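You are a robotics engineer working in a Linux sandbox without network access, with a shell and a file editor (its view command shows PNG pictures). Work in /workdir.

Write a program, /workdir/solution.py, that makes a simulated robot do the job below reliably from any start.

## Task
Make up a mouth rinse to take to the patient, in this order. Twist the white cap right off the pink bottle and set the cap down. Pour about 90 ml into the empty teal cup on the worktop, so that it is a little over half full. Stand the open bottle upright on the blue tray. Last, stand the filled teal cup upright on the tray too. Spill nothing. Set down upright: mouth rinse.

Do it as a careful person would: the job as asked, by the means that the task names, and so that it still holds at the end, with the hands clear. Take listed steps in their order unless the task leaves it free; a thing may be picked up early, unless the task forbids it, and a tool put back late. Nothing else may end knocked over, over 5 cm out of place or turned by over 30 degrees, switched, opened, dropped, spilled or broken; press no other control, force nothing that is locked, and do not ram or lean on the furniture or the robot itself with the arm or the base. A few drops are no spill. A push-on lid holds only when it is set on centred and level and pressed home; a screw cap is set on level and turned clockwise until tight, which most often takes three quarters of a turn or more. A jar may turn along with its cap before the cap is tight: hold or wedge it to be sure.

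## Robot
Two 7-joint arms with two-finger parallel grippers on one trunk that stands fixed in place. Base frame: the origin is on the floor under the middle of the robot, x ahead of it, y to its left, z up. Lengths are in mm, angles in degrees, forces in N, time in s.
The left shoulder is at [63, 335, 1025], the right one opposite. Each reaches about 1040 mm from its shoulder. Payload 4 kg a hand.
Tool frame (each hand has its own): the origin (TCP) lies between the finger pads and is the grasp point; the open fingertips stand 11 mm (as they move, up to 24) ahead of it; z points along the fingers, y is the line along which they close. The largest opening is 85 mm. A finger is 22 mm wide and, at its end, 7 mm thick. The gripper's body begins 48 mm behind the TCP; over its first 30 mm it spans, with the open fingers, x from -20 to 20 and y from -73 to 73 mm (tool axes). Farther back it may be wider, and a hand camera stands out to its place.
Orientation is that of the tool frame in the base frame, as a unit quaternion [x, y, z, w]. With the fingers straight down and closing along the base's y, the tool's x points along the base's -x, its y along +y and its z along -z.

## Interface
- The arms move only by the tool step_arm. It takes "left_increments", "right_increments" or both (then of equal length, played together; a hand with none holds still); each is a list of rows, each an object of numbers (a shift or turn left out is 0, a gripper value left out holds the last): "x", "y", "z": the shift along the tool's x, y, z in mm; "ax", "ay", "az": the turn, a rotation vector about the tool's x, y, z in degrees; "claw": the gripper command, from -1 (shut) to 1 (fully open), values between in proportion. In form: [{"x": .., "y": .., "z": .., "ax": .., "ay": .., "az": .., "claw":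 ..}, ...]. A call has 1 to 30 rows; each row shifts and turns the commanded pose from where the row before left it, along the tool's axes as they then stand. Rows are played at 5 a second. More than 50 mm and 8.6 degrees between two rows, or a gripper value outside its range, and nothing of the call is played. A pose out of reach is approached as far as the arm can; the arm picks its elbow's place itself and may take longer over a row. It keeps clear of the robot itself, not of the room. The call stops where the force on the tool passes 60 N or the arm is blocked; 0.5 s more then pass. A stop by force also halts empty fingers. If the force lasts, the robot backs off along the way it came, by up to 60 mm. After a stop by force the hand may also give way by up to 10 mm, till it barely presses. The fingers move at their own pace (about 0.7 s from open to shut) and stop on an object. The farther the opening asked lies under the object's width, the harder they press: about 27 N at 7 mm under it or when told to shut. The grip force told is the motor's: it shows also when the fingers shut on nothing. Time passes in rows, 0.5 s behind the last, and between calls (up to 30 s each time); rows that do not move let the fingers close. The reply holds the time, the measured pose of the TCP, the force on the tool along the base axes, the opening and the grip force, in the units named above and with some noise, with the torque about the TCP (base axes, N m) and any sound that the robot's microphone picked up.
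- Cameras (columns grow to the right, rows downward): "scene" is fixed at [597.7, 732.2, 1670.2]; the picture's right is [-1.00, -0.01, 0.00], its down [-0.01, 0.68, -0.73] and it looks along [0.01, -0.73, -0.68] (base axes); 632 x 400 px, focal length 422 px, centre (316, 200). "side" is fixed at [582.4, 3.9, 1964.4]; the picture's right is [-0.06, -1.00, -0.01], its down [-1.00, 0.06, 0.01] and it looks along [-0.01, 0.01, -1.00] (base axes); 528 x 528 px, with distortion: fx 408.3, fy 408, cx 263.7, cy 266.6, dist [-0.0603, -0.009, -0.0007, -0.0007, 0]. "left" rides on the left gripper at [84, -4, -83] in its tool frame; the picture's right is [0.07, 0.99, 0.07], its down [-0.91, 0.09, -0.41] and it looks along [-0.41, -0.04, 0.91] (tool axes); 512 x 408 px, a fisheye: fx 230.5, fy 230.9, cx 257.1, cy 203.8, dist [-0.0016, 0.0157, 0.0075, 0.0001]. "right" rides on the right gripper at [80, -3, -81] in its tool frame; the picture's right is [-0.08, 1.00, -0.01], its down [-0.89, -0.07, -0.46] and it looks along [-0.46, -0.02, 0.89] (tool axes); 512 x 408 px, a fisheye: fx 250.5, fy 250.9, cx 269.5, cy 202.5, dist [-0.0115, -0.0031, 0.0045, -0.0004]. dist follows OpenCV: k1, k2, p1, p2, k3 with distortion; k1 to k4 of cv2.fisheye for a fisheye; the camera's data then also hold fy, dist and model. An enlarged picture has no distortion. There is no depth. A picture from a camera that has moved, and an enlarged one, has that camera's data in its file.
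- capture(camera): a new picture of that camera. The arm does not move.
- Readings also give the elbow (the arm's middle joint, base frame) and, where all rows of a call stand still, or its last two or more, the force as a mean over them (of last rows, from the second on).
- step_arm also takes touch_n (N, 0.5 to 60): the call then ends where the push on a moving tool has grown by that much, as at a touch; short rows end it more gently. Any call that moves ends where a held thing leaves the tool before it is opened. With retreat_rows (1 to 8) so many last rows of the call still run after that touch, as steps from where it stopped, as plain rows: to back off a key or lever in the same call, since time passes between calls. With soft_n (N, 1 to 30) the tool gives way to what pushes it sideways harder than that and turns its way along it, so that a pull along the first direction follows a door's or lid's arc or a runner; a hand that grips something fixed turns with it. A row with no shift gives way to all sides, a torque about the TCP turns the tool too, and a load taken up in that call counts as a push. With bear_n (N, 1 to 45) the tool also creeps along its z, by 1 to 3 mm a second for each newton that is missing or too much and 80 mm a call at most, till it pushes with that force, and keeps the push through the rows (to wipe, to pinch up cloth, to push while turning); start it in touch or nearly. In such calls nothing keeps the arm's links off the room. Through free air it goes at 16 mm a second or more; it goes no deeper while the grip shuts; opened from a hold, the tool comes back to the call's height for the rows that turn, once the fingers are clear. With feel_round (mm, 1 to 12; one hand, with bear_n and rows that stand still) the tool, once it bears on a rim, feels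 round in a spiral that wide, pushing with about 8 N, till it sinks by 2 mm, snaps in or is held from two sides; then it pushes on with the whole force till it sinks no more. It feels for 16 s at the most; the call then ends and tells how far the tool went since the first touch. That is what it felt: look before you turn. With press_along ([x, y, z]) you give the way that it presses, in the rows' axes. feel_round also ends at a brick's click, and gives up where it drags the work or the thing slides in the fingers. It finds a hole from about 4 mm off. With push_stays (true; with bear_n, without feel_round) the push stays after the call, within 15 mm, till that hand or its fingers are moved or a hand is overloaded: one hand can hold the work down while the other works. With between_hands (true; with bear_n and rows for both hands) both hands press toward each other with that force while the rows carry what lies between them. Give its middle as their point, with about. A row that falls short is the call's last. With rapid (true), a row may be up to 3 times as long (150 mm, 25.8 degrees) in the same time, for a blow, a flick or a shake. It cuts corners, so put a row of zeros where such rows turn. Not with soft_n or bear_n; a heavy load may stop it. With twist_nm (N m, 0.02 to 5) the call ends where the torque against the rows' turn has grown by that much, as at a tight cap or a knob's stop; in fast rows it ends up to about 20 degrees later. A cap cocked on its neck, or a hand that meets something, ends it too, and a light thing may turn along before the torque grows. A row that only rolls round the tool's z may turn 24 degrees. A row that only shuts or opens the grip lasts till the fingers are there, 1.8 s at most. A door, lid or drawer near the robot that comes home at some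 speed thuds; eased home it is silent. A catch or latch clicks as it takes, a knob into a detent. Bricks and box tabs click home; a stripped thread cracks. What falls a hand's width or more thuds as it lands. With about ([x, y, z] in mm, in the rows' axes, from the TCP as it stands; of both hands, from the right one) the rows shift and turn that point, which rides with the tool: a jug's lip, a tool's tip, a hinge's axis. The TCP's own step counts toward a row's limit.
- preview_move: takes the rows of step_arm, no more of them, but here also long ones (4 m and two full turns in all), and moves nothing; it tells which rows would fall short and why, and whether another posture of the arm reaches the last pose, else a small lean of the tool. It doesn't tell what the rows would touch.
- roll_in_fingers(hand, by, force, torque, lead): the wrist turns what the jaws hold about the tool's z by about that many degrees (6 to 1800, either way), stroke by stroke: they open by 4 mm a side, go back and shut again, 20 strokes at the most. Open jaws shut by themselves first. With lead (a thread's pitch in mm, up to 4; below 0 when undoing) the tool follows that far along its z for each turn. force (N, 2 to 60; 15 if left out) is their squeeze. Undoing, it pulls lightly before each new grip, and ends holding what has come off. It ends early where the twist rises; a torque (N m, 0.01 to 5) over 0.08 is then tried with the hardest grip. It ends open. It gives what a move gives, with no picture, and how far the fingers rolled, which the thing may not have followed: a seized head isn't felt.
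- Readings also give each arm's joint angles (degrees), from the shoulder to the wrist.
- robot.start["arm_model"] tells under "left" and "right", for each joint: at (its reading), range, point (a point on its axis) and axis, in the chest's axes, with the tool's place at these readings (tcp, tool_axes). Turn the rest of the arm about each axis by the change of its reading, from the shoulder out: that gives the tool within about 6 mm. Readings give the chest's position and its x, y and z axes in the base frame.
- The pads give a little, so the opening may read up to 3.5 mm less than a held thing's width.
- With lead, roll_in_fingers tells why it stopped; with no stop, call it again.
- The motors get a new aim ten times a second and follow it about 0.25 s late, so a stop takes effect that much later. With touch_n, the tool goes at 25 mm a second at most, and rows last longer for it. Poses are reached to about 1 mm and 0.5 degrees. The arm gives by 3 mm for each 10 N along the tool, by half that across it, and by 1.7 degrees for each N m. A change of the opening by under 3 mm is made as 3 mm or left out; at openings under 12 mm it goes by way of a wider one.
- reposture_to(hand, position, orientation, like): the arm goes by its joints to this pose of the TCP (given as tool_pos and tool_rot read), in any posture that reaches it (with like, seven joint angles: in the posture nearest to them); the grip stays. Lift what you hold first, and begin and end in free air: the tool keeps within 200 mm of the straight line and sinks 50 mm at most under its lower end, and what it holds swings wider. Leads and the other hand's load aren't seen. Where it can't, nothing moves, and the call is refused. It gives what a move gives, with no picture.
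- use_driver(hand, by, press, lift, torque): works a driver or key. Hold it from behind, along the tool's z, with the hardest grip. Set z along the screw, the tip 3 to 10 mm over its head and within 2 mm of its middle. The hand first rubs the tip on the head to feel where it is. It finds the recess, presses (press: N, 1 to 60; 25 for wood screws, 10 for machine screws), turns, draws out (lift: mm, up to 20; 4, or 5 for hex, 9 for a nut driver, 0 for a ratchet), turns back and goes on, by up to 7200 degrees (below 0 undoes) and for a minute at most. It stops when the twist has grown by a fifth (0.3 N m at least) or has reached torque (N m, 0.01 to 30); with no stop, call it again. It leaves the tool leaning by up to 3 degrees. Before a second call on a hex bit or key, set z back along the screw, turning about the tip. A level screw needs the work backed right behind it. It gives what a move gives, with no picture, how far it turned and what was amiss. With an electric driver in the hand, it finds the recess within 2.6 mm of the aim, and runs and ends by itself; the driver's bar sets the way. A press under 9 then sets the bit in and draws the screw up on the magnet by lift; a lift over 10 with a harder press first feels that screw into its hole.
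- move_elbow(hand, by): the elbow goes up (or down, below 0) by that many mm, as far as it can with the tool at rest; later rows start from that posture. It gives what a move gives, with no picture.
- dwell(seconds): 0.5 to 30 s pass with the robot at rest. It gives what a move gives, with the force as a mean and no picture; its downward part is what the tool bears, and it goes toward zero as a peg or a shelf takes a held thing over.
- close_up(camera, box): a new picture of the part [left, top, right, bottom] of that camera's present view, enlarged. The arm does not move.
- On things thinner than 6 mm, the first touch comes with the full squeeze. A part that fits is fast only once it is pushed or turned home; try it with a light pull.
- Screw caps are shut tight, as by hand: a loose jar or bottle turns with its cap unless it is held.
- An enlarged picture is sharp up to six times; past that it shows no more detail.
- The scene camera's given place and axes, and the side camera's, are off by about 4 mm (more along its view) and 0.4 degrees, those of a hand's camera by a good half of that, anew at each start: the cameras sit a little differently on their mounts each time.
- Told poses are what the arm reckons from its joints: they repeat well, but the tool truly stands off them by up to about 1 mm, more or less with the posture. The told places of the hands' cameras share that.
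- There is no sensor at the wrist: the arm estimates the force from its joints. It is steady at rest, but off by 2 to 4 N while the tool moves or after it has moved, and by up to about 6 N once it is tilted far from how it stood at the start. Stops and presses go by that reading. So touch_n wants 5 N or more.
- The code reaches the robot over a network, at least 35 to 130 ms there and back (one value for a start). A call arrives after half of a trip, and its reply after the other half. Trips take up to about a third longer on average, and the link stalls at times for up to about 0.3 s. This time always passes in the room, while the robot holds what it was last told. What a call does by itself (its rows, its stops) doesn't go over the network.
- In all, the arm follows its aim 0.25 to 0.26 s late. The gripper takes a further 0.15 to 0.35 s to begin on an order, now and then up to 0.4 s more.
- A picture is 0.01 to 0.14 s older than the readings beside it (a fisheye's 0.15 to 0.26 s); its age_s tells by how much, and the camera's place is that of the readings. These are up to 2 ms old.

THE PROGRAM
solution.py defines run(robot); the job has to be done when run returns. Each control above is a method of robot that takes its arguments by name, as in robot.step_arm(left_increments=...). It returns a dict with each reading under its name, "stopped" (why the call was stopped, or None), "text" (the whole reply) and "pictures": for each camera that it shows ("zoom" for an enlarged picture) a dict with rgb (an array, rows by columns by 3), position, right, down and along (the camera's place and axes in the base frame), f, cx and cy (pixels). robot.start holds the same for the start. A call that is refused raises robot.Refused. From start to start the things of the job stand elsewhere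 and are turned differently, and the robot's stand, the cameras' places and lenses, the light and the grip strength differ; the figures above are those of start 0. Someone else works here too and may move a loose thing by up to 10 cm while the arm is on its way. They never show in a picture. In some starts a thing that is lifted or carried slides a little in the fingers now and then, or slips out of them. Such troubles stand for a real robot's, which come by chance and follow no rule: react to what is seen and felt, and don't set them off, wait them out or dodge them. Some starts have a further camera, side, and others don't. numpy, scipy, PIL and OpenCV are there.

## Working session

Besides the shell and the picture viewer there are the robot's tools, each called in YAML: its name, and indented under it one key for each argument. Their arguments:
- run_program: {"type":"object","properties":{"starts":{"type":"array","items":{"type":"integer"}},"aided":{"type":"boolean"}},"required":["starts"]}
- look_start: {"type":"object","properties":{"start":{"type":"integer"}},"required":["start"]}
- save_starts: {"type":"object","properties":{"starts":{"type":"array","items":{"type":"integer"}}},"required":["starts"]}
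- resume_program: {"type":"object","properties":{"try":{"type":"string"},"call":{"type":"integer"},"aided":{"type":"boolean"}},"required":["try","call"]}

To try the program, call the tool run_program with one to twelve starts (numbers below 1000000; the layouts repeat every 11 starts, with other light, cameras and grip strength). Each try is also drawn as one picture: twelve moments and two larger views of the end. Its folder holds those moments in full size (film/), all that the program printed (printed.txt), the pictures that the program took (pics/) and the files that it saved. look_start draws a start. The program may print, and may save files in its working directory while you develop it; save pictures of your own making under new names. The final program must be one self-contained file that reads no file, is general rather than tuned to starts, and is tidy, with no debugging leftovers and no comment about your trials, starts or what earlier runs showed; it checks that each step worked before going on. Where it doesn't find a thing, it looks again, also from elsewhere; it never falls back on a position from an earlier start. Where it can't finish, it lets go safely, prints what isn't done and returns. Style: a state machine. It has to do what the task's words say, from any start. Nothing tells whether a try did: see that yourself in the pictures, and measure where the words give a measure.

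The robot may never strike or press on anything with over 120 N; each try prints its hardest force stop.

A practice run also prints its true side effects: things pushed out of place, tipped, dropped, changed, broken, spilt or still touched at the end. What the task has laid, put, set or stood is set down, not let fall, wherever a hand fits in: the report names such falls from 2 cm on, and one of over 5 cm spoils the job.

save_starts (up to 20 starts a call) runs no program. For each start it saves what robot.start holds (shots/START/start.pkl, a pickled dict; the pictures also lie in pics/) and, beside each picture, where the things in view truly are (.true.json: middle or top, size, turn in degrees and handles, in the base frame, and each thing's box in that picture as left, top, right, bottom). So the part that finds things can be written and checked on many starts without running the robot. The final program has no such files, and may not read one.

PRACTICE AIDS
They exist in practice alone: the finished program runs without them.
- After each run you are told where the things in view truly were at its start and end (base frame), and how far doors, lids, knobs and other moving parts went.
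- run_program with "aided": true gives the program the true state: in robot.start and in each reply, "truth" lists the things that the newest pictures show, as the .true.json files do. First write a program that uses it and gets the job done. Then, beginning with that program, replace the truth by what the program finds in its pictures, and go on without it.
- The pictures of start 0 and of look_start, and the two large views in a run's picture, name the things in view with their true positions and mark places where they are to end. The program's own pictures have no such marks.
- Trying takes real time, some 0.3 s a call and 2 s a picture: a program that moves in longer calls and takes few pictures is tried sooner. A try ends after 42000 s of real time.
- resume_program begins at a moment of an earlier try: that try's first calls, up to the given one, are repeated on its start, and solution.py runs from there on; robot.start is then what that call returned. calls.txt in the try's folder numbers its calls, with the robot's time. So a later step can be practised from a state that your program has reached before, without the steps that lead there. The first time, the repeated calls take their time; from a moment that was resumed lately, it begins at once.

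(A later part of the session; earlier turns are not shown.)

```bash
cd /workdir && cat mk.sh && wc -l src/*
```

```text
#!/bin/bash
# mk.sh [dev]: builds solution.py; with "dev" the debug tail is appended and prints go to log.txt in the run folder
cd /workdir; python - "$@" <<'P'
import glob,sys
s='\n\n\n'.join(open(f).read().strip('\n') for f in sorted(glob.glob('src/*.py')))+'\n'
for extra in sys.argv[1:]: s+=open(extra+'.py').read()
open('solution.py','w').write(s); compile(s,'solution.py','exec'); print(s.count('\n'),'lines')
P
  136 src/a_head.py
  451 src/b_vision.py
   82 src/c_arm.py
  466 src/d_plan.py
  100 src/e_rig.py
  306 src/f_worker.py
  316 src/g_job.py
 1857 total
```

```bash
cd /workdir && cat src/a_head.py src/b_vision.py
```

```text
"""Make up a mouth rinse: uncap the bottle, pour 90 ml, put bottle and cup on the tray.

Lengths are in mm, angles in degrees, volumes in ml, all in the robot's base frame.
"""
import itertools
import time
from collections import Counter, namedtuple
from contextlib import contextmanager, suppress
from enum import Enum
from functools import cache, cached_property

import cv2
import numpy as np
from scipy import ndimage
from scipy.optimize import least_squares
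from scipy.spatial.distance import cdist
from scipy.spatial.transform import Rotation

UP = np.array([0.0, 0.0, 1.0])
HANDS = ("left", "right")
OTHER = {"left": "right", "right": "left"}
SIDE = {"left": 1.0, "right": -1.0}
FULLY_OPEN, FINGER_STEP = 85.0, 3.05  # the widest opening, and the least change of it
DOSE = 90.0
FLOW, MOST_FLOW = 15.0, 25.0  # ml/s in a steady stream, and at the most

# Outlines (radius, height) at unit scale; the true scale is measured.
BOTTLE_OUTLINE = np.array([(29, 0), (33, 2), (34.5, 6), (34.5, 128), (33.8, 134), (31.5, 140),
                           (24.5, 151), (16.5, 163), (13.5, 168)])
NECK_OUTLINE = np.array([(15.5, 169), (15.5, 171), (12.7, 172), (12.7, 188)])
LABEL_SPAN = (9, 113)
BOTTLE_RADIUS, BOTTLE_HEIGHT, MOUTH_RADIUS = 35.0, 188.0, 12.7
CAP_RADIUS, CAP_HEIGHT, CAP_TOP = 15.5, 16.0, 191.5
CUP_OUTLINE = np.array([(21, 0), (22.3, 1.5), (25.2, 24), (27.8, 44), (29, 54), (30.9, 64),
                        (32.9, 74), (33.7, 77.5), (34.8, 79), (34, 80.6)])
CUP_RADIUS, CUP_HEIGHT, CUP_WALL, CUP_FLOOR = 35.0, 80.6, 3.2, 2.0
TRAY_OUTLINE = np.array([(9, 0), (12, 3), (14, 15), (15, 16.5), (14, 18)])
TRAY_HALF, TRAY_CORNER, TRAY_HEIGHT, TRAY_FLOOR = np.array([140.0, 90.0]), 15.0, 18.0, 4.0
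WORKTOP_DEPTH, CABINET_DEPTH, CABINET_HEIGHT = 512.0, 300.0, 590.0


class Trouble(Exception):
    """A step did not work out."""


# ---------------------------------------------------------------- geometry

Pose = namedtuple("Pose", "p R")


def unit(v):
    return v / np.linalg.norm(v, axis=-1, keepdims=True)


def turn(axis, degrees):
    return Rotation.from_rotvec(unit(np.asarray(axis, float)) * np.radians(degrees)).as_matrix()


def heading(azimuth):
    return np.array([np.cos(np.radians(azimuth)), np.sin(np.radians(azimuth)), 0.0])


def azimuth_of(v):
    return float(np.degrees(np.arctan2(v[1], v[0])))


def aim(azimuth, pitch):
    """Tool axes with the fingers along the azimuth, pitched down, and the camera on top."""
    ahead, (c, s, _) = heading(azimuth), heading(pitch)
    x, z = s * ahead + c * UP, c * ahead - s * UP
    return np.stack([x, np.cross(z, x), z], axis=1)


def shifted(pose, by):
    return Pose(pose.p + by, pose.R)


def standing(foot, azimuth):
    """Upright poses; feet and azimuths may be stacks that broadcast."""
    shape = np.broadcast_shapes(np.shape(foot)[:-1], np.shape(azimuth))
    turns = Rotation.from_rotvec(np.radians(np.reshape(azimuth, (-1, 1))) * UP).as_matrix()
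    return Pose(np.broadcast_to(foot, (*shape, 3)),
                np.broadcast_to(turns.reshape(*np.shape(azimuth), 3, 3), (*shape, 3, 3)))


def compose(outer, inner):
    return Pose(outer.p + outer.R @ inner.p, outer.R @ inner.R)


def inverse(pose):
    return Pose(-pose.p @ pose.R, pose.R.T)


def near(pose, other, distance, angle):
    return (np.linalg.norm(pose.p - other.p) < distance
            and Rotation.from_matrix(pose.R.T @ other.R).magnitude() < np.radians(angle))


def placed(spheres, pose):
    """Spheres (x, y, z, radius) taken from a pose's frame to the base frame; the pose may be a stack."""
    centres = pose.p[..., None, :] + spheres[:, :3] @ np.swapaxes(pose.R, -1, -2)
    return np.concatenate([centres, np.broadcast_to(spheres[:, 3:], (*centres.shape[:-1], 1))], axis=-1)


def spacing(spheres, others):
    """The least gap between two sets of spheres; the first may be a stack of sets."""
    gaps = cdist(spheres.reshape(-1, 4)[:, :3], others[:, :3]) - others[:, 3]
    return (gaps.min(axis=1).reshape(spheres.shape[:-1]) - spheres[..., 3]).min(axis=-1)


def solid_gap(beside, above):
    """The distance from a solid, given how far beside it and how far above it a point is."""
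    return np.hypot(np.maximum(beside, 0), np.maximum(above, 0)) + np.minimum(np.maximum(beside, above), 0)


def interpolate(start, poses, step, angle):
    """Poses from start through the given ones, at most step and angle apart."""
    out = []
    for end in poses:
        spin = Rotation.from_matrix(end.R @ start.R.T).as_rotvec()
        count = max(np.linalg.norm(end.p - start.p) / step, np.degrees(np.linalg.norm(spin)) / angle)
        parts = np.linspace(0, 1, max(1, int(np.ceil(count))) + 1)[1:]
        turns = Rotation.from_rotvec(parts[:, None] * spin).as_matrix()
        out += [Pose(start.p + t * (end.p - start.p), Q @ start.R) for t, Q in zip(parts, turns)]
        start = end
    return out


def plane_grid(xs, ys, z=0.0):
    x, y = np.meshgrid(xs, ys, indexing="ij")
    return np.stack([x, y, np.full(x.shape, z)], axis=-1).astype(float)


def flat_distance(a, b):
    return np.linalg.norm((np.asarray(a) - np.asarray(b))[..., :2], axis=-1)


# ---------------------------------------------------------------- pictures

class View:
    """A picture with the camera that took it."""

    COLOURS = {"pink": (340, 24, 0.2, 0.42), "teal": (185, 20, 0.27, 0.0), "blue": (224, 17, 0.33, 0.1)}

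    def __init__(self, camera, picture, mount, time=0.0):
        self.camera, self.mount, self.rgb = camera, mount, np.asarray(picture["rgb"])
        self.time = time - picture.get("age_s", 0.0)
        self.told_position = np.asarray(picture["position"], float)
        self.told_axes = np.array([picture["right"], picture["down"], picture["along"]], float)
        self.focal = np.array([picture["f"], picture.get("fy", picture["f"])])
        self.centre = np.array([picture["cx"], picture["cy"]]) - 0.5
        self.model, self.dist = picture.get("model"), picture.get("dist")
        self.size = np.array(self.rgb.shape[1::-1])
        self.masks = {}
        self.correct(np.zeros(6))

    def correct(self, bias):
        """Apply the camera's mounting error: a shift and a small turn in the mount's axes."""
        self.spin = Rotation.from_rotvec(self.mount @ bias[3:]).as_matrix()
        self.position = self.told_position + self.mount @ bias[:3]
        self.axes = self.told_axes @ self.spin.T

    def project(self, points):
        local = (points - self.position) @ self.axes.T
        xy, z, k = local[..., :2], local[..., 2:], self.dist
        if self.model == "fisheye":
            r = np.linalg.norm(xy, axis=-1, keepdims=True) + 1e-9
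            t = np.arctan2(r, z)
            xy = xy / r * t * np.polyval([k[3], k[2], k[1], k[0], 1], t * t)
        else:
            xy = xy / np.maximum(z, 1e-3)
            if k is not None:
                r2 = np.minimum((xy * xy).sum(axis=-1, keepdims=True), 1.5)
                xy = xy * np.polyval([k[4], k[1], k[0], 1], r2)
        return self.centre + self.focal * xy

    def sample(self, image, points, outside=0.0):
        """The image's values where the points show."""
        pixels = self.project(points)
        return ndimage.map_coordinates(image, [pixels[..., 1], pixels[..., 0]], order=1, cval=outside)

    def shows(self, point):
        return self.sample(self.lit, np.asarray(point)[None])[0] > 0.5

    @cached_property
    def lit(self):
        """1 inside the lens's image circle."""
        if self.model != "fisheye":
            return np.ones(self.rgb.shape[:2], np.float32)
        rows, cols = np.indices(self.rgb.shape[:2])
        radius = np.hypot(cols - self.centre[0], rows - self.centre[1])
        return (radius < np.percentile(radius[self.rgb.max(axis=2) > 50], 99.8) - 5).astype(np.float32)

    @cached_property
    def balanced(self):
        """The picture with its grey background scaled to (1, 1, 1)."""
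        rgb = cv2.GaussianBlur(self.rgb.astype(np.float32), (0, 0), 0.9)
        few = rgb[::4, ::4].reshape(-1, 3)
        top = few.max(axis=1)
        grey = few[(few.mean(axis=1) > 55) & (top - few.min(axis=1) < 0.27 * top)]
        if len(grey) < 50:
            return rgb / 128
        cast = np.median(grey / grey.mean(axis=1, keepdims=True), axis=0)
        return (rgb / (cast * np.median(grey))).astype(np.float32)

    @cached_property
    def hsv(self):
        return cv2.cvtColor(self.balanced, cv2.COLOR_RGB2HSV)

    @cached_property
    def black(self):
        """Dark colourless parts, such as the grippers."""
        return ((self.hsv[..., 2] < 0.36) & (self.hsv[..., 1] < 0.3)).astype(np.float32)

    def mask(self, colour):
        if colour not in self.masks:
            hue, spread, saturation, value = self.COLOURS[colour]
            h, s, v = np.moveaxis(self.hsv, 2, 0)
            mask = (np.abs((h - hue + 180) % 360 - 180) < spread) & (s > saturation) & (v > value)
            mask = cv2.morphologyEx((mask * self.lit).astype(np.uint8), cv2.MORPH_OPEN, np.ones((3, 3)))
            mask = ndimage.binary_fill_holes(mask)
            self.masks[colour] = cv2.GaussianBlur(mask.astype(np.float32), (0, 0), 0.8)
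        return self.masks[colour]


def lathe(outline, skip=(0, 0), straight=(0.0, 0.0), closed=True):
    """Points and normals of an outline swept round an axis or round a rectangle."""
    edges = np.diff(outline, axis=0).astype(float)
    slopes = np.degrees(np.arctan2(-edges[:, 0], edges[:, 1]))
    section = []
    for corner, edge, slope in zip(outline, edges, slopes):
        section += [(*(corner + t * edge), slope) for t in np.arange(0, 1, 3 / np.linalg.norm(edge))]
    for corner, low, high in zip(outline, [-90, *slopes], [*slopes, 90 if closed else slopes[-1]]):
        section += [(*corner, slope) for slope in np.arange(low, high, 6)]
    r, z, slope = np.array([s for s in section if not skip[0] < s[1] < skip[1]]).T[..., None]
    straight = np.array([*straight, 0.0])
    ring = [(heading(a), np.sign(heading(a)) * straight) for a in np.arange(2.5, 360, 5)]
    if straight.any():
        ring += [(heading(a), (heading(a) + t * heading(a + 90)) * straight)
                 for a in (0, 90, 180, 270) for t in np.linspace(-1, 1, 30)]
    c, s = np.cos(np.radians(slope)), np.sin(np.radians(slope))
    return (np.concatenate([offset + r * out + z * UP for out, offset in ring]),
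            np.concatenate([c * out + s * UP for out, _ in ring]))


Fit = namedtuple("Fit", "foot R share count")


class Thing:
    """A coloured thing of known shape, found in pictures by its outline."""

    def __init__(self, name, colour, surface, radius, height, middle):
        self.name, self.colour = name, colour
        self.points, self.normals = surface
        self.unit_radius, self.unit_height, self.unit_middle = radius, height, middle
        self.foot, self.R, self.scale = None, np.eye(3), 1.0
        self.stay = 0  # counts the places at which it has stood

    radius = property(lambda self: self.unit_radius * self.scale)
    height = property(lambda self: self.unit_height * self.scale)
    middle = property(lambda self: self.unit_middle * self.scale)

    def outline(self, view, foot, R, pitch):
        """Offsets from the foot and normals along the silhouette."""
        points, normals = self.scale * self.points @ R.T, self.normals @ R.T
        rays = unit(foot + points - view.position)
        facing = np.abs((rays * normals).sum(axis=1))
        near = np.flatnonzero(facing < 0.06)
        near = near[np.argsort(facing[near])]
        cells = np.round(rays[near] * np.linalg.norm(foot + R[:, 2] * self.middle - view.position) / pitch)
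        keep = near[np.unique(cells, axis=0, return_index=True)[1]]
        return points[keep], normals[keep]

    def search(self, view, foot, span):
        """The place near foot, on the same level, where the silhouette matches best."""
        points, normals = self.outline(view, foot, self.R, 9)
        steps = np.arange(-span, span + 1, 6)
        places = foot + plane_grid(steps, steps).reshape(-1, 1, 3)
        mask = view.mask(self.colour)
        score = view.sample(mask, places + points - 5 * normals) - view.sample(mask, places + points + 5 * normals)
        return places[np.argmax(score.mean(axis=1)), 0]

    def fit(self, view, foot, R, axes=()):
        """Shift the shape, and turn it about the given axes, till it lies on the colour's edge."""
        mask, share, count = view.mask(self.colour), 0.0, 0
        axes = np.reshape(axes, (-1, 3))
        for reach in (14, 10, 6, 4, 3):
            points, normals = self.outline(view, foot, R, 3)
            along = np.linspace(-reach, reach, 29)
            probes = (foot + points)[:, None] + along[:, None] * normals[:, None]
            level = view.sample(mask, probes) - 0.5
            leaves = (level[:, :-1] > 0) & (level[:, 1:] <= 0)
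            at = np.argmin(np.where(leaves, np.abs(along[:-1] + along[1:]), np.inf), axis=1)
            rows = np.arange(len(at))
            inner, outer = level[rows, at], level[rows, at + 1]
            gap = along[at] + (along[1] - along[0]) * inner / np.maximum(inner - outer, 1e-6)
            gap = np.where(leaves[rows, at], gap, 0.0)
            beyond = foot + points + (gap + 2.5)[:, None] * normals
            in_sight = (view.sample(view.black, beyond) < 0.5) & (view.sample(view.lit, beyond) > 0.5)
            good = leaves[rows, at] & in_sight
            if good.sum() < 12:
                return Fit(foot, R, 0.0, 0)
            pivot = R[:, 2] * self.middle
            slope = np.hstack([normals, np.cross(points - pivot, normals) @ axes.T / 100])[good]
            gap, change = gap[good], np.zeros(slope.shape[1])
            for _ in range(6):
                weighted = slope.T / (1 + ((gap - slope @ change) / (0.2 * reach)) ** 2)
                change = np.linalg.solve(weighted @ slope + 1e-4 * reach ** 2 * np.eye(len(change)), weighted @ gap)
            spin = Rotation.from_rotvec(change[3:] @ axes / 100).as_matrix()
            foot, R = foot + change[:3] + pivot - spin @ pivot, spin @ R
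            count = int((np.abs(gap - slope @ change) < 2).sum())
            share = count / max(in_sight.sum(), 0.6 * len(points))
        return Fit(foot, R, share, count)

    def find(self, view, foot, span):
        return self.fit(view, self.search(view, foot, span), self.R)


class Tray(Thing):
    def __init__(self):
        surface = lathe(TRAY_OUTLINE, straight=TRAY_HALF - TRAY_CORNER)
        super().__init__("tray", "blue", surface, np.linalg.norm(TRAY_HALF), TRAY_HEIGHT, 12)

    def find(self, view, foot, span):
        steps = np.arange(-span - self.radius, span + self.radius, 3)
        grid = foot + plane_grid(steps, steps)
        labels, count = ndimage.label(view.sample(view.mask(self.colour), grid + self.middle * UP) > 0.5)
        if not count:
            return Fit(foot, self.R, 0.0, 0)
        blob = grid[labels == 1 + np.argmax(np.bincount(labels.ravel())[1:])]
        centre, (a, b), angle = cv2.minAreaRect(blob[:, :2].astype(np.float32))
< truncated lines 332-343 >
...rid(np.arange(150, 1350, CELL), np.arange(-1100, 1100, CELL))


def agreed_place(views, colour, z, size):
    """Where on a level most cameras see the colour, and how well they agree there."""
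    grid = MAP[::2, ::2] + z * UP
    seen = np.array([view.sample(view.mask(colour), grid) for view in views])
    open_ = np.array([view.sample(view.lit * (1 - view.black), grid) for view in views])
    votes, vetoes = seen.sum(axis=0), (open_ * (1 - seen)).sum(axis=0)
    agreement = ndimage.uniform_filter(np.maximum(votes - 1, 0) / (1 + vetoes), size // (2 * CELL))
    return grid[np.unravel_index(np.argmax(agreement), agreement.shape)], agreement.max()


Sighting = namedtuple("Sighting", "thing stay raised camera mount origin ray blur")


class Scene:
    """What is known of the worktop and of the things on it."""

    def __init__(self):
        self.bottle = Thing("bottle", "pink", lathe(BOTTLE_OUTLINE, LABEL_SPAN, closed=False),
                            BOTTLE_RADIUS, CAP_TOP, 125)
        self.cup = Thing("cup", "teal", lathe(CUP_OUTLINE), CUP_RADIUS, CUP_HEIGHT, 55)
        self.tray = Tray()
        self.things = (self.tray, self.bottle, self.cup)
        self.top = None  # the worktop's height
        self.inward = self.front = self.wall = None  # its edges, as distances along inward
        self.clutter = []  # (height, distance map) of whatever else stands on it
        self.cap = None  # where the cap was set down
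        self.sightings, self.bias = [], {}

    def level(self, place):
        """The height of what a thing stands on there."""
        return self.top + (TRAY_FLOOR * self.tray.scale if self.tray.outside(place) < -15 else 0.0)

    def grounded(self, thing):
        """The thing's pose if it stood upright on what is under it."""
        return Pose(np.array([*thing.foot[:2], self.level(thing.foot)]), turn(UP, azimuth_of(thing.R[:, 0])))

    def rough(self, views):
        """First places from whole pictures; False if a thing does not show."""
        found = {top: [agreed_place(views, thing.colour, top + thing.middle, size)
                       for thing, size in zip(self.things, (200, 90, 80))] for top in np.arange(740.0, 1000, 10)}
        top = max(found, key=lambda z: sum(agreement for _, agreement in found[z]))
        if min(agreement for _, agreement in found[top]) < 0.15:
            return False
        self.top = top
        for thing, (place, _) in zip(self.things, found[top]):
            thing.foot = place - thing.middle * UP
        return True

    def note(self, thing, view, fit):
        """Keep a sighting as the vector from the camera as told to the middle of a unit-scale thing."""
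        ray = view.spin.T @ (fit.foot + thing.middle * UP - view.position) / thing.scale
        raised = 0.0 if thing is self.tray else self.level(fit.foot) - self.top
        self.sightings.append(Sighting(thing, thing.stay, raised, view.camera, view.mount,
                                       view.told_position, ray, 0.8 / fit.share ** 2))

    def adjust(self):
        """Solve all sightings together for places, sizes, worktop height and camera errors."""
        cameras = sorted({s.camera for s in self.sightings})
        stays = {(s.thing, s.stay): s.origin + s.ray * s.thing.scale for s in self.sightings}
        keys = list(stays)
        camera = [cameras.index(s.camera) for s in self.sightings]
        stay = [keys.index((s.thing, s.stay)) for s in self.sightings]
        kind = [self.things.index(s.thing) for s in self.sightings]
        raised, mount, origin, ray, blur = (np.array([getattr(s, name) for s in self.sightings])
                                            for name in ("raised", "mount", "origin", "ray", "blur"))
        middle = np.array([s.thing.unit_middle for s in self.sightings])
        spread = np.array([np.repeat((2.0, 0.004) if c in HANDS else (4.0, 0.006), 3) for c in cameras])
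        far = np.linalg.norm(ray, axis=1)

        def unpack(x):
            errors, places = np.split(x[4:], [spread.size])
            return x[0], 1 + x[1:4] / 100, errors.reshape(-1, 6), places.reshape(-1, 2)

        def misfit(x):
            top, scales, errors, places = unpack(x)
            shift, spin = (np.einsum("nij,nj->ni", mount, part[camera]) for part in np.hsplit(errors * spread, 2))
            miss = (origin + shift + (ray + np.cross(spin, ray)) * scales[kind, None]
                    - np.column_stack([places[stay], top + raised + middle * scales[kind]]))
            depth = (miss * unit(ray)).sum(axis=1)
            across = (miss - depth[:, None] * unit(ray)) / (blur * (0.7 + far / 2000))[:, None]
            return np.concatenate([across.ravel(), depth / (blur * 0.03 * far), errors.ravel(),
                                   (scales - scales.mean()) / 0.015, [(scales.mean() - 1) / 0.06]])

        guess = np.concatenate([[self.top], np.zeros(3 + spread.size), *(p[:2] for p in stays.values())])
        self.top, scales, errors, places = unpack(least_squares(misfit, guess, loss="soft_l1", f_scale=2).x)
        self.bias = dict(zip(cameras, errors * spread))
        for thing, scale in zip(self.things, scales):
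            thing.scale = scale
            if (thing, thing.stay) in stays:
                thing.foot = np.array([*places[keys.index((thing, thing.stay))], self.top])
                if thing is not self.tray:
                    thing.foot[2] = self.level(thing.foot)

    def find_edges(self, views):
        """The dark strip at the foot of the wall, and the front edge parallel to it."""
        ground = MAP + self.top * UP
        middle = np.mean([thing.foot for thing in self.things], axis=0)
        near = flat_distance(ground, middle) < 620
        slopes, seen = [], []
        for view in views:
            shade = np.log(view.sample(view.balanced.mean(axis=2), ground) + 0.1)
            plain = view.lit * (1 - view.black) * (view.hsv[..., 1] < 0.25)
            seen.append(ndimage.binary_erosion(view.sample(plain, ground) > 0.5, iterations=2)[near])
            slopes.append(np.stack(np.gradient(ndimage.gaussian_filter(shade, 0.7)), axis=-1)[near])
        slopes, seen = np.array(slopes), np.array(seen)

        def profile(angle, value):
            bins = np.clip(np.round(ground[near] @ heading(angle) / CELL), 0, 399).astype(int)
            total = np.bincount(bins, (value(slopes @ heading(angle)[:2]) * seen).sum(axis=0), 400)
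            return ndimage.gaussian_filter1d(total / (np.bincount(bins, seen.sum(axis=0), 400) + 150), 0.7)

        distance, lines = np.arange(400) * CELL, []
        for angle in np.arange(-65, 65, 0.5):
            depths = [thing.foot @ heading(angle) for thing in self.things]
            score = profile(angle, lambda slope: np.clip(-slope, -0.08, 0.08))
            score *= (distance > max(depths) + 30) & (distance < min(depths) + 1.1 * WORKTOP_DEPTH)
            lines.append((score.max(), angle, distance[np.argmax(score)]))
        _, angle, self.wall = max(lines)
        self.inward = heading(angle)
        expected = self.wall - WORKTOP_DEPTH * self.tray.scale
        score = profile(angle, lambda slope: np.minimum(np.abs(slope), 0.06))
        self.front = distance[np.argmax(score * np.exp(-((distance - expected) / 50) ** 2))]

    def inside_edges(self, points):
        depth = points @ self.inward
        return np.minimum(depth - self.front, self.wall - depth)

    def bare_map(self, view):
        """Per map cell: 1 where this view shows bare worktop, -1 where something else, 0 if it can't tell."""
        ground = MAP + self.top * UP
        shade = np.log(view.sample(view.balanced.mean(axis=2), ground) + 0.1).astype(np.float32)
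        slope = np.hypot(*np.gradient(ndimage.gaussian_filter(cv2.medianBlur(shade, 5), 0.6)))
        known = np.zeros(shade.shape, np.uint8)
        for thing in self.things:
            shadow = self.cast(view, thing.foot + thing.scale * thing.points[::5] @ thing.R.T * (1, 1, 1.15))
            cv2.fillConvexPoly(known, cv2.convexHull(np.clip(shadow[:, ::-1], -2000, 2000).astype(np.int32)), 1)
        usable = ((view.sample(view.lit, ground) > 0.99) & (self.inside_edges(ground) > 25)
                  & ~ndimage.binary_dilation(known, iterations=3))
        smooth = usable & (slope < 0.022)
        disc = cv2.getStructuringElement(cv2.MORPH_ELLIPSE, (7, 7))
        labels, _ = ndimage.label(cv2.erode(smooth.astype(np.uint8), disc))
        beside = labels[ndimage.binary_dilation(known, iterations=12)]
        bare = cv2.dilate(np.isin(labels, beside[beside > 0]).astype(np.uint8), disc) > 0
        bare = ndimage.binary_dilation(bare, iterations=2, mask=smooth)
        bare |= (view.sample(view.mask("blue"), ground) > 0.5) & (self.tray.outside(ground) < 20)
        return np.where(bare, 1.0, -1.0 * ndimage.binary_erosion(usable, iterations=2))

    def cast(self, view, points):
        """The map cells that lie behind points as the view sees them."""
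        rays = points - view.position
        ground = view.position + rays * (self.top - view.position[2]) / np.minimum(rays[..., 2:], -1)
        return (ground - MAP[0, 0])[..., :2] / CELL

    def find_clutter(self, views):
        """Whatever else stands on the worktop: the space through which no camera sees it bare."""
        maps = [self.bare_map(view) for view in views]

        def objections(height):
            """How many views are blocked at that height; -1 where one of them sees through."""
            cells = [np.moveaxis(self.cast(view, MAP + (self.top + height) * UP), -1, 0) for view in views]
            votes = np.array([ndimage.map_coordinates(m, c, order=0) for m, c in zip(maps, cells)])
            return np.where(votes.max(axis=0) > 0, -1, -votes.sum(axis=0))

        free = (self.tray.outside(MAP) < 10) | (self.inside_edges(MAP) < 25)
        for thing in (self.bottle, self.cup):
            free |= flat_distance(MAP, thing.foot) < thing.radius + 20
        base, lower, upper, above = map(objections, (5, 35, 72, 130))
        base = ndimage.binary_dilation(ndimage.binary_opening(base > 0, np.ones((4, 4))), iterations=3)
        low = ndimage.binary_opening((base & (np.maximum(lower, upper) > 0) | (upper > 1)) & ~free, np.ones((4, 4)))
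        tall = ndimage.binary_opening(low & (above > 0), np.ones((7, 7)))
        tall = ndimage.binary_propagation(tall, mask=low & (above >= 0))
        self.clutter = [(height, ndimage.distance_transform_edt(~cells) * CELL - 8)
                        for height, cells in ((105, low), (260, tall)) if cells.any()]

    def find_cap(self, view, place, span):
        """The nearest lone thing of the cap's size on the worktop round a place; None if there is none."""
        steps = np.arange(-span, span, 2.0)
        grid = plane_grid(place[0] + steps, place[1] + steps, self.top)
        shade = np.log(view.sample(view.balanced.mean(axis=2), grid + CAP_HEIGHT / 2 * UP) + 0.1)
        slope = ndimage.gaussian_gradient_magnitude(shade, 0.8)
        labels, _ = ndimage.label(ndimage.binary_dilation(slope > 0.014 + 2.5 * np.median(slope), np.ones((7, 7))))
        found = [grid[box].mean(axis=(0, 1)) for box in ndimage.find_objects(labels) if shade[box].mean() > -0.5
                 and all(19 <= side.stop - side.start <= 38 and 0 < side.start and side.stop < len(steps) for side in box)]
        return min((spot for spot in found if self.inside_edges(spot) > 0 and self.tray.outside(spot) > 0),
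                   key=lambda spot: flat_distance(spot, place), default=None)

    def ground(self, spheres):
        """The height of the flat things under each sphere."""
        points, reach = spheres[..., :3], spheres[..., 3] + 10
        outside = self.tray.outside(points)
        raised = np.abs(outside + 4) < reach + 4
        if self.cap is not None:
            raised |= flat_distance(points, self.cap) < reach + CAP_RADIUS
        return self.top + self.tray.scale * np.where(raised, TRAY_HEIGHT, (outside < 0) * TRAY_FLOOR)

    def clearance(self, spheres, ignore=()):
        """The least gap between a set of spheres and the room; height over flat things counts fivefold."""
        points, radii = spheres[..., :3], spheres[..., 3]
        depth, height = points @ self.inward, points[..., 2] - self.top
        gaps = [self.wall - depth, solid_gap(self.wall - CABINET_DEPTH - depth, CABINET_HEIGHT - height)]
        gaps += [solid_gap(flat_distance(points, thing.foot) - thing.radius, height - thing.height) - 6
                 for thing in (self.bottle, self.cup) if thing not in ignore]
        cell = np.clip((points - MAP[0, 0])[..., :2] / CELL + 0.5, 0, np.array(MAP.shape[:2]) - 1).astype(int)
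        gaps += [solid_gap(beside[cell[..., 0], cell[..., 1]], height - top) for top, beside in self.clutter]
        over = points[..., 2] - radii - self.ground(spheres)
        return np.minimum(np.min(gaps, axis=0) - radii, 5 * (over - 2)).min(axis=-1)


class Gauge:
    """Reads the cup's contents from where the grey liquid meets the teal far wall."""

    def __init__(self, cup, view, foot):
        heights = np.arange(CUP_FLOOR, CUP_HEIGHT - 4, 0.5)
        radii = np.interp(heights, CUP_OUTLINE[:, 1], CUP_OUTLINE[:, 0]) - CUP_WALL
        volumes = np.cumsum(np.pi * radii ** 2 * 0.5) * cup.scale ** 3 / 1000
        away = np.array([heading(azimuth_of(foot - view.position) + a) for a in np.arange(-56, 57, 2)])
        wall = foot + cup.scale * (radii[:, None, None] * away + heights[:, None, None] * UP)
        rays = wall - view.position
        at_rim = view.position + rays * (foot[2] + cup.height - view.position[2]) / rays[..., 2:]
        shown = flat_distance(at_rim, foot) < cup.radius - 5
        rows = shown.sum(axis=1) > 16
        self.wall, self.shown, self.volumes = wall[rows], shown[rows], volumes[rows]
        self.highest, self.time = self.volumes[0], -np.inf

    def read(self, view):
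        """The volume in the cup, rising no faster than a bottle pours, whatever splashes may suggest."""
        volume = min(self.apparent(view), self.highest + MOST_FLOW * (view.time - self.time))
        self.highest, self.time = max(self.highest, volume), view.time
        return volume

    def apparent(self, view):
        """The volume that the picture shows; 0 while the liquid is too low for that."""
        red, green, blue = (view.sample(plane, self.wall) for plane in np.moveaxis(view.balanced, 2, 0))
        grey = red / ((green + blue) / 2 + 0.05)
        hidden = ~self.shown | (grey > 1.15)
        picks = np.arange(len(grey)), (~hidden).sum(axis=1) // 3
        grey, red = (np.sort(np.where(hidden, 1.0, values), axis=1)[picks] for values in (grey, red))
        wet = np.cumsum(np.clip(10 * (grey - 0.5), -1, 1))
        if wet.max() < 1.5:
            return 0.0
        edge = -ndimage.gaussian_filter1d(grey + 0.5 * np.log(red + 0.08), 2.5, order=1, mode="nearest")
        return float(self.volumes[np.argmax(edge[:np.argmax(wet) + 4])])
```

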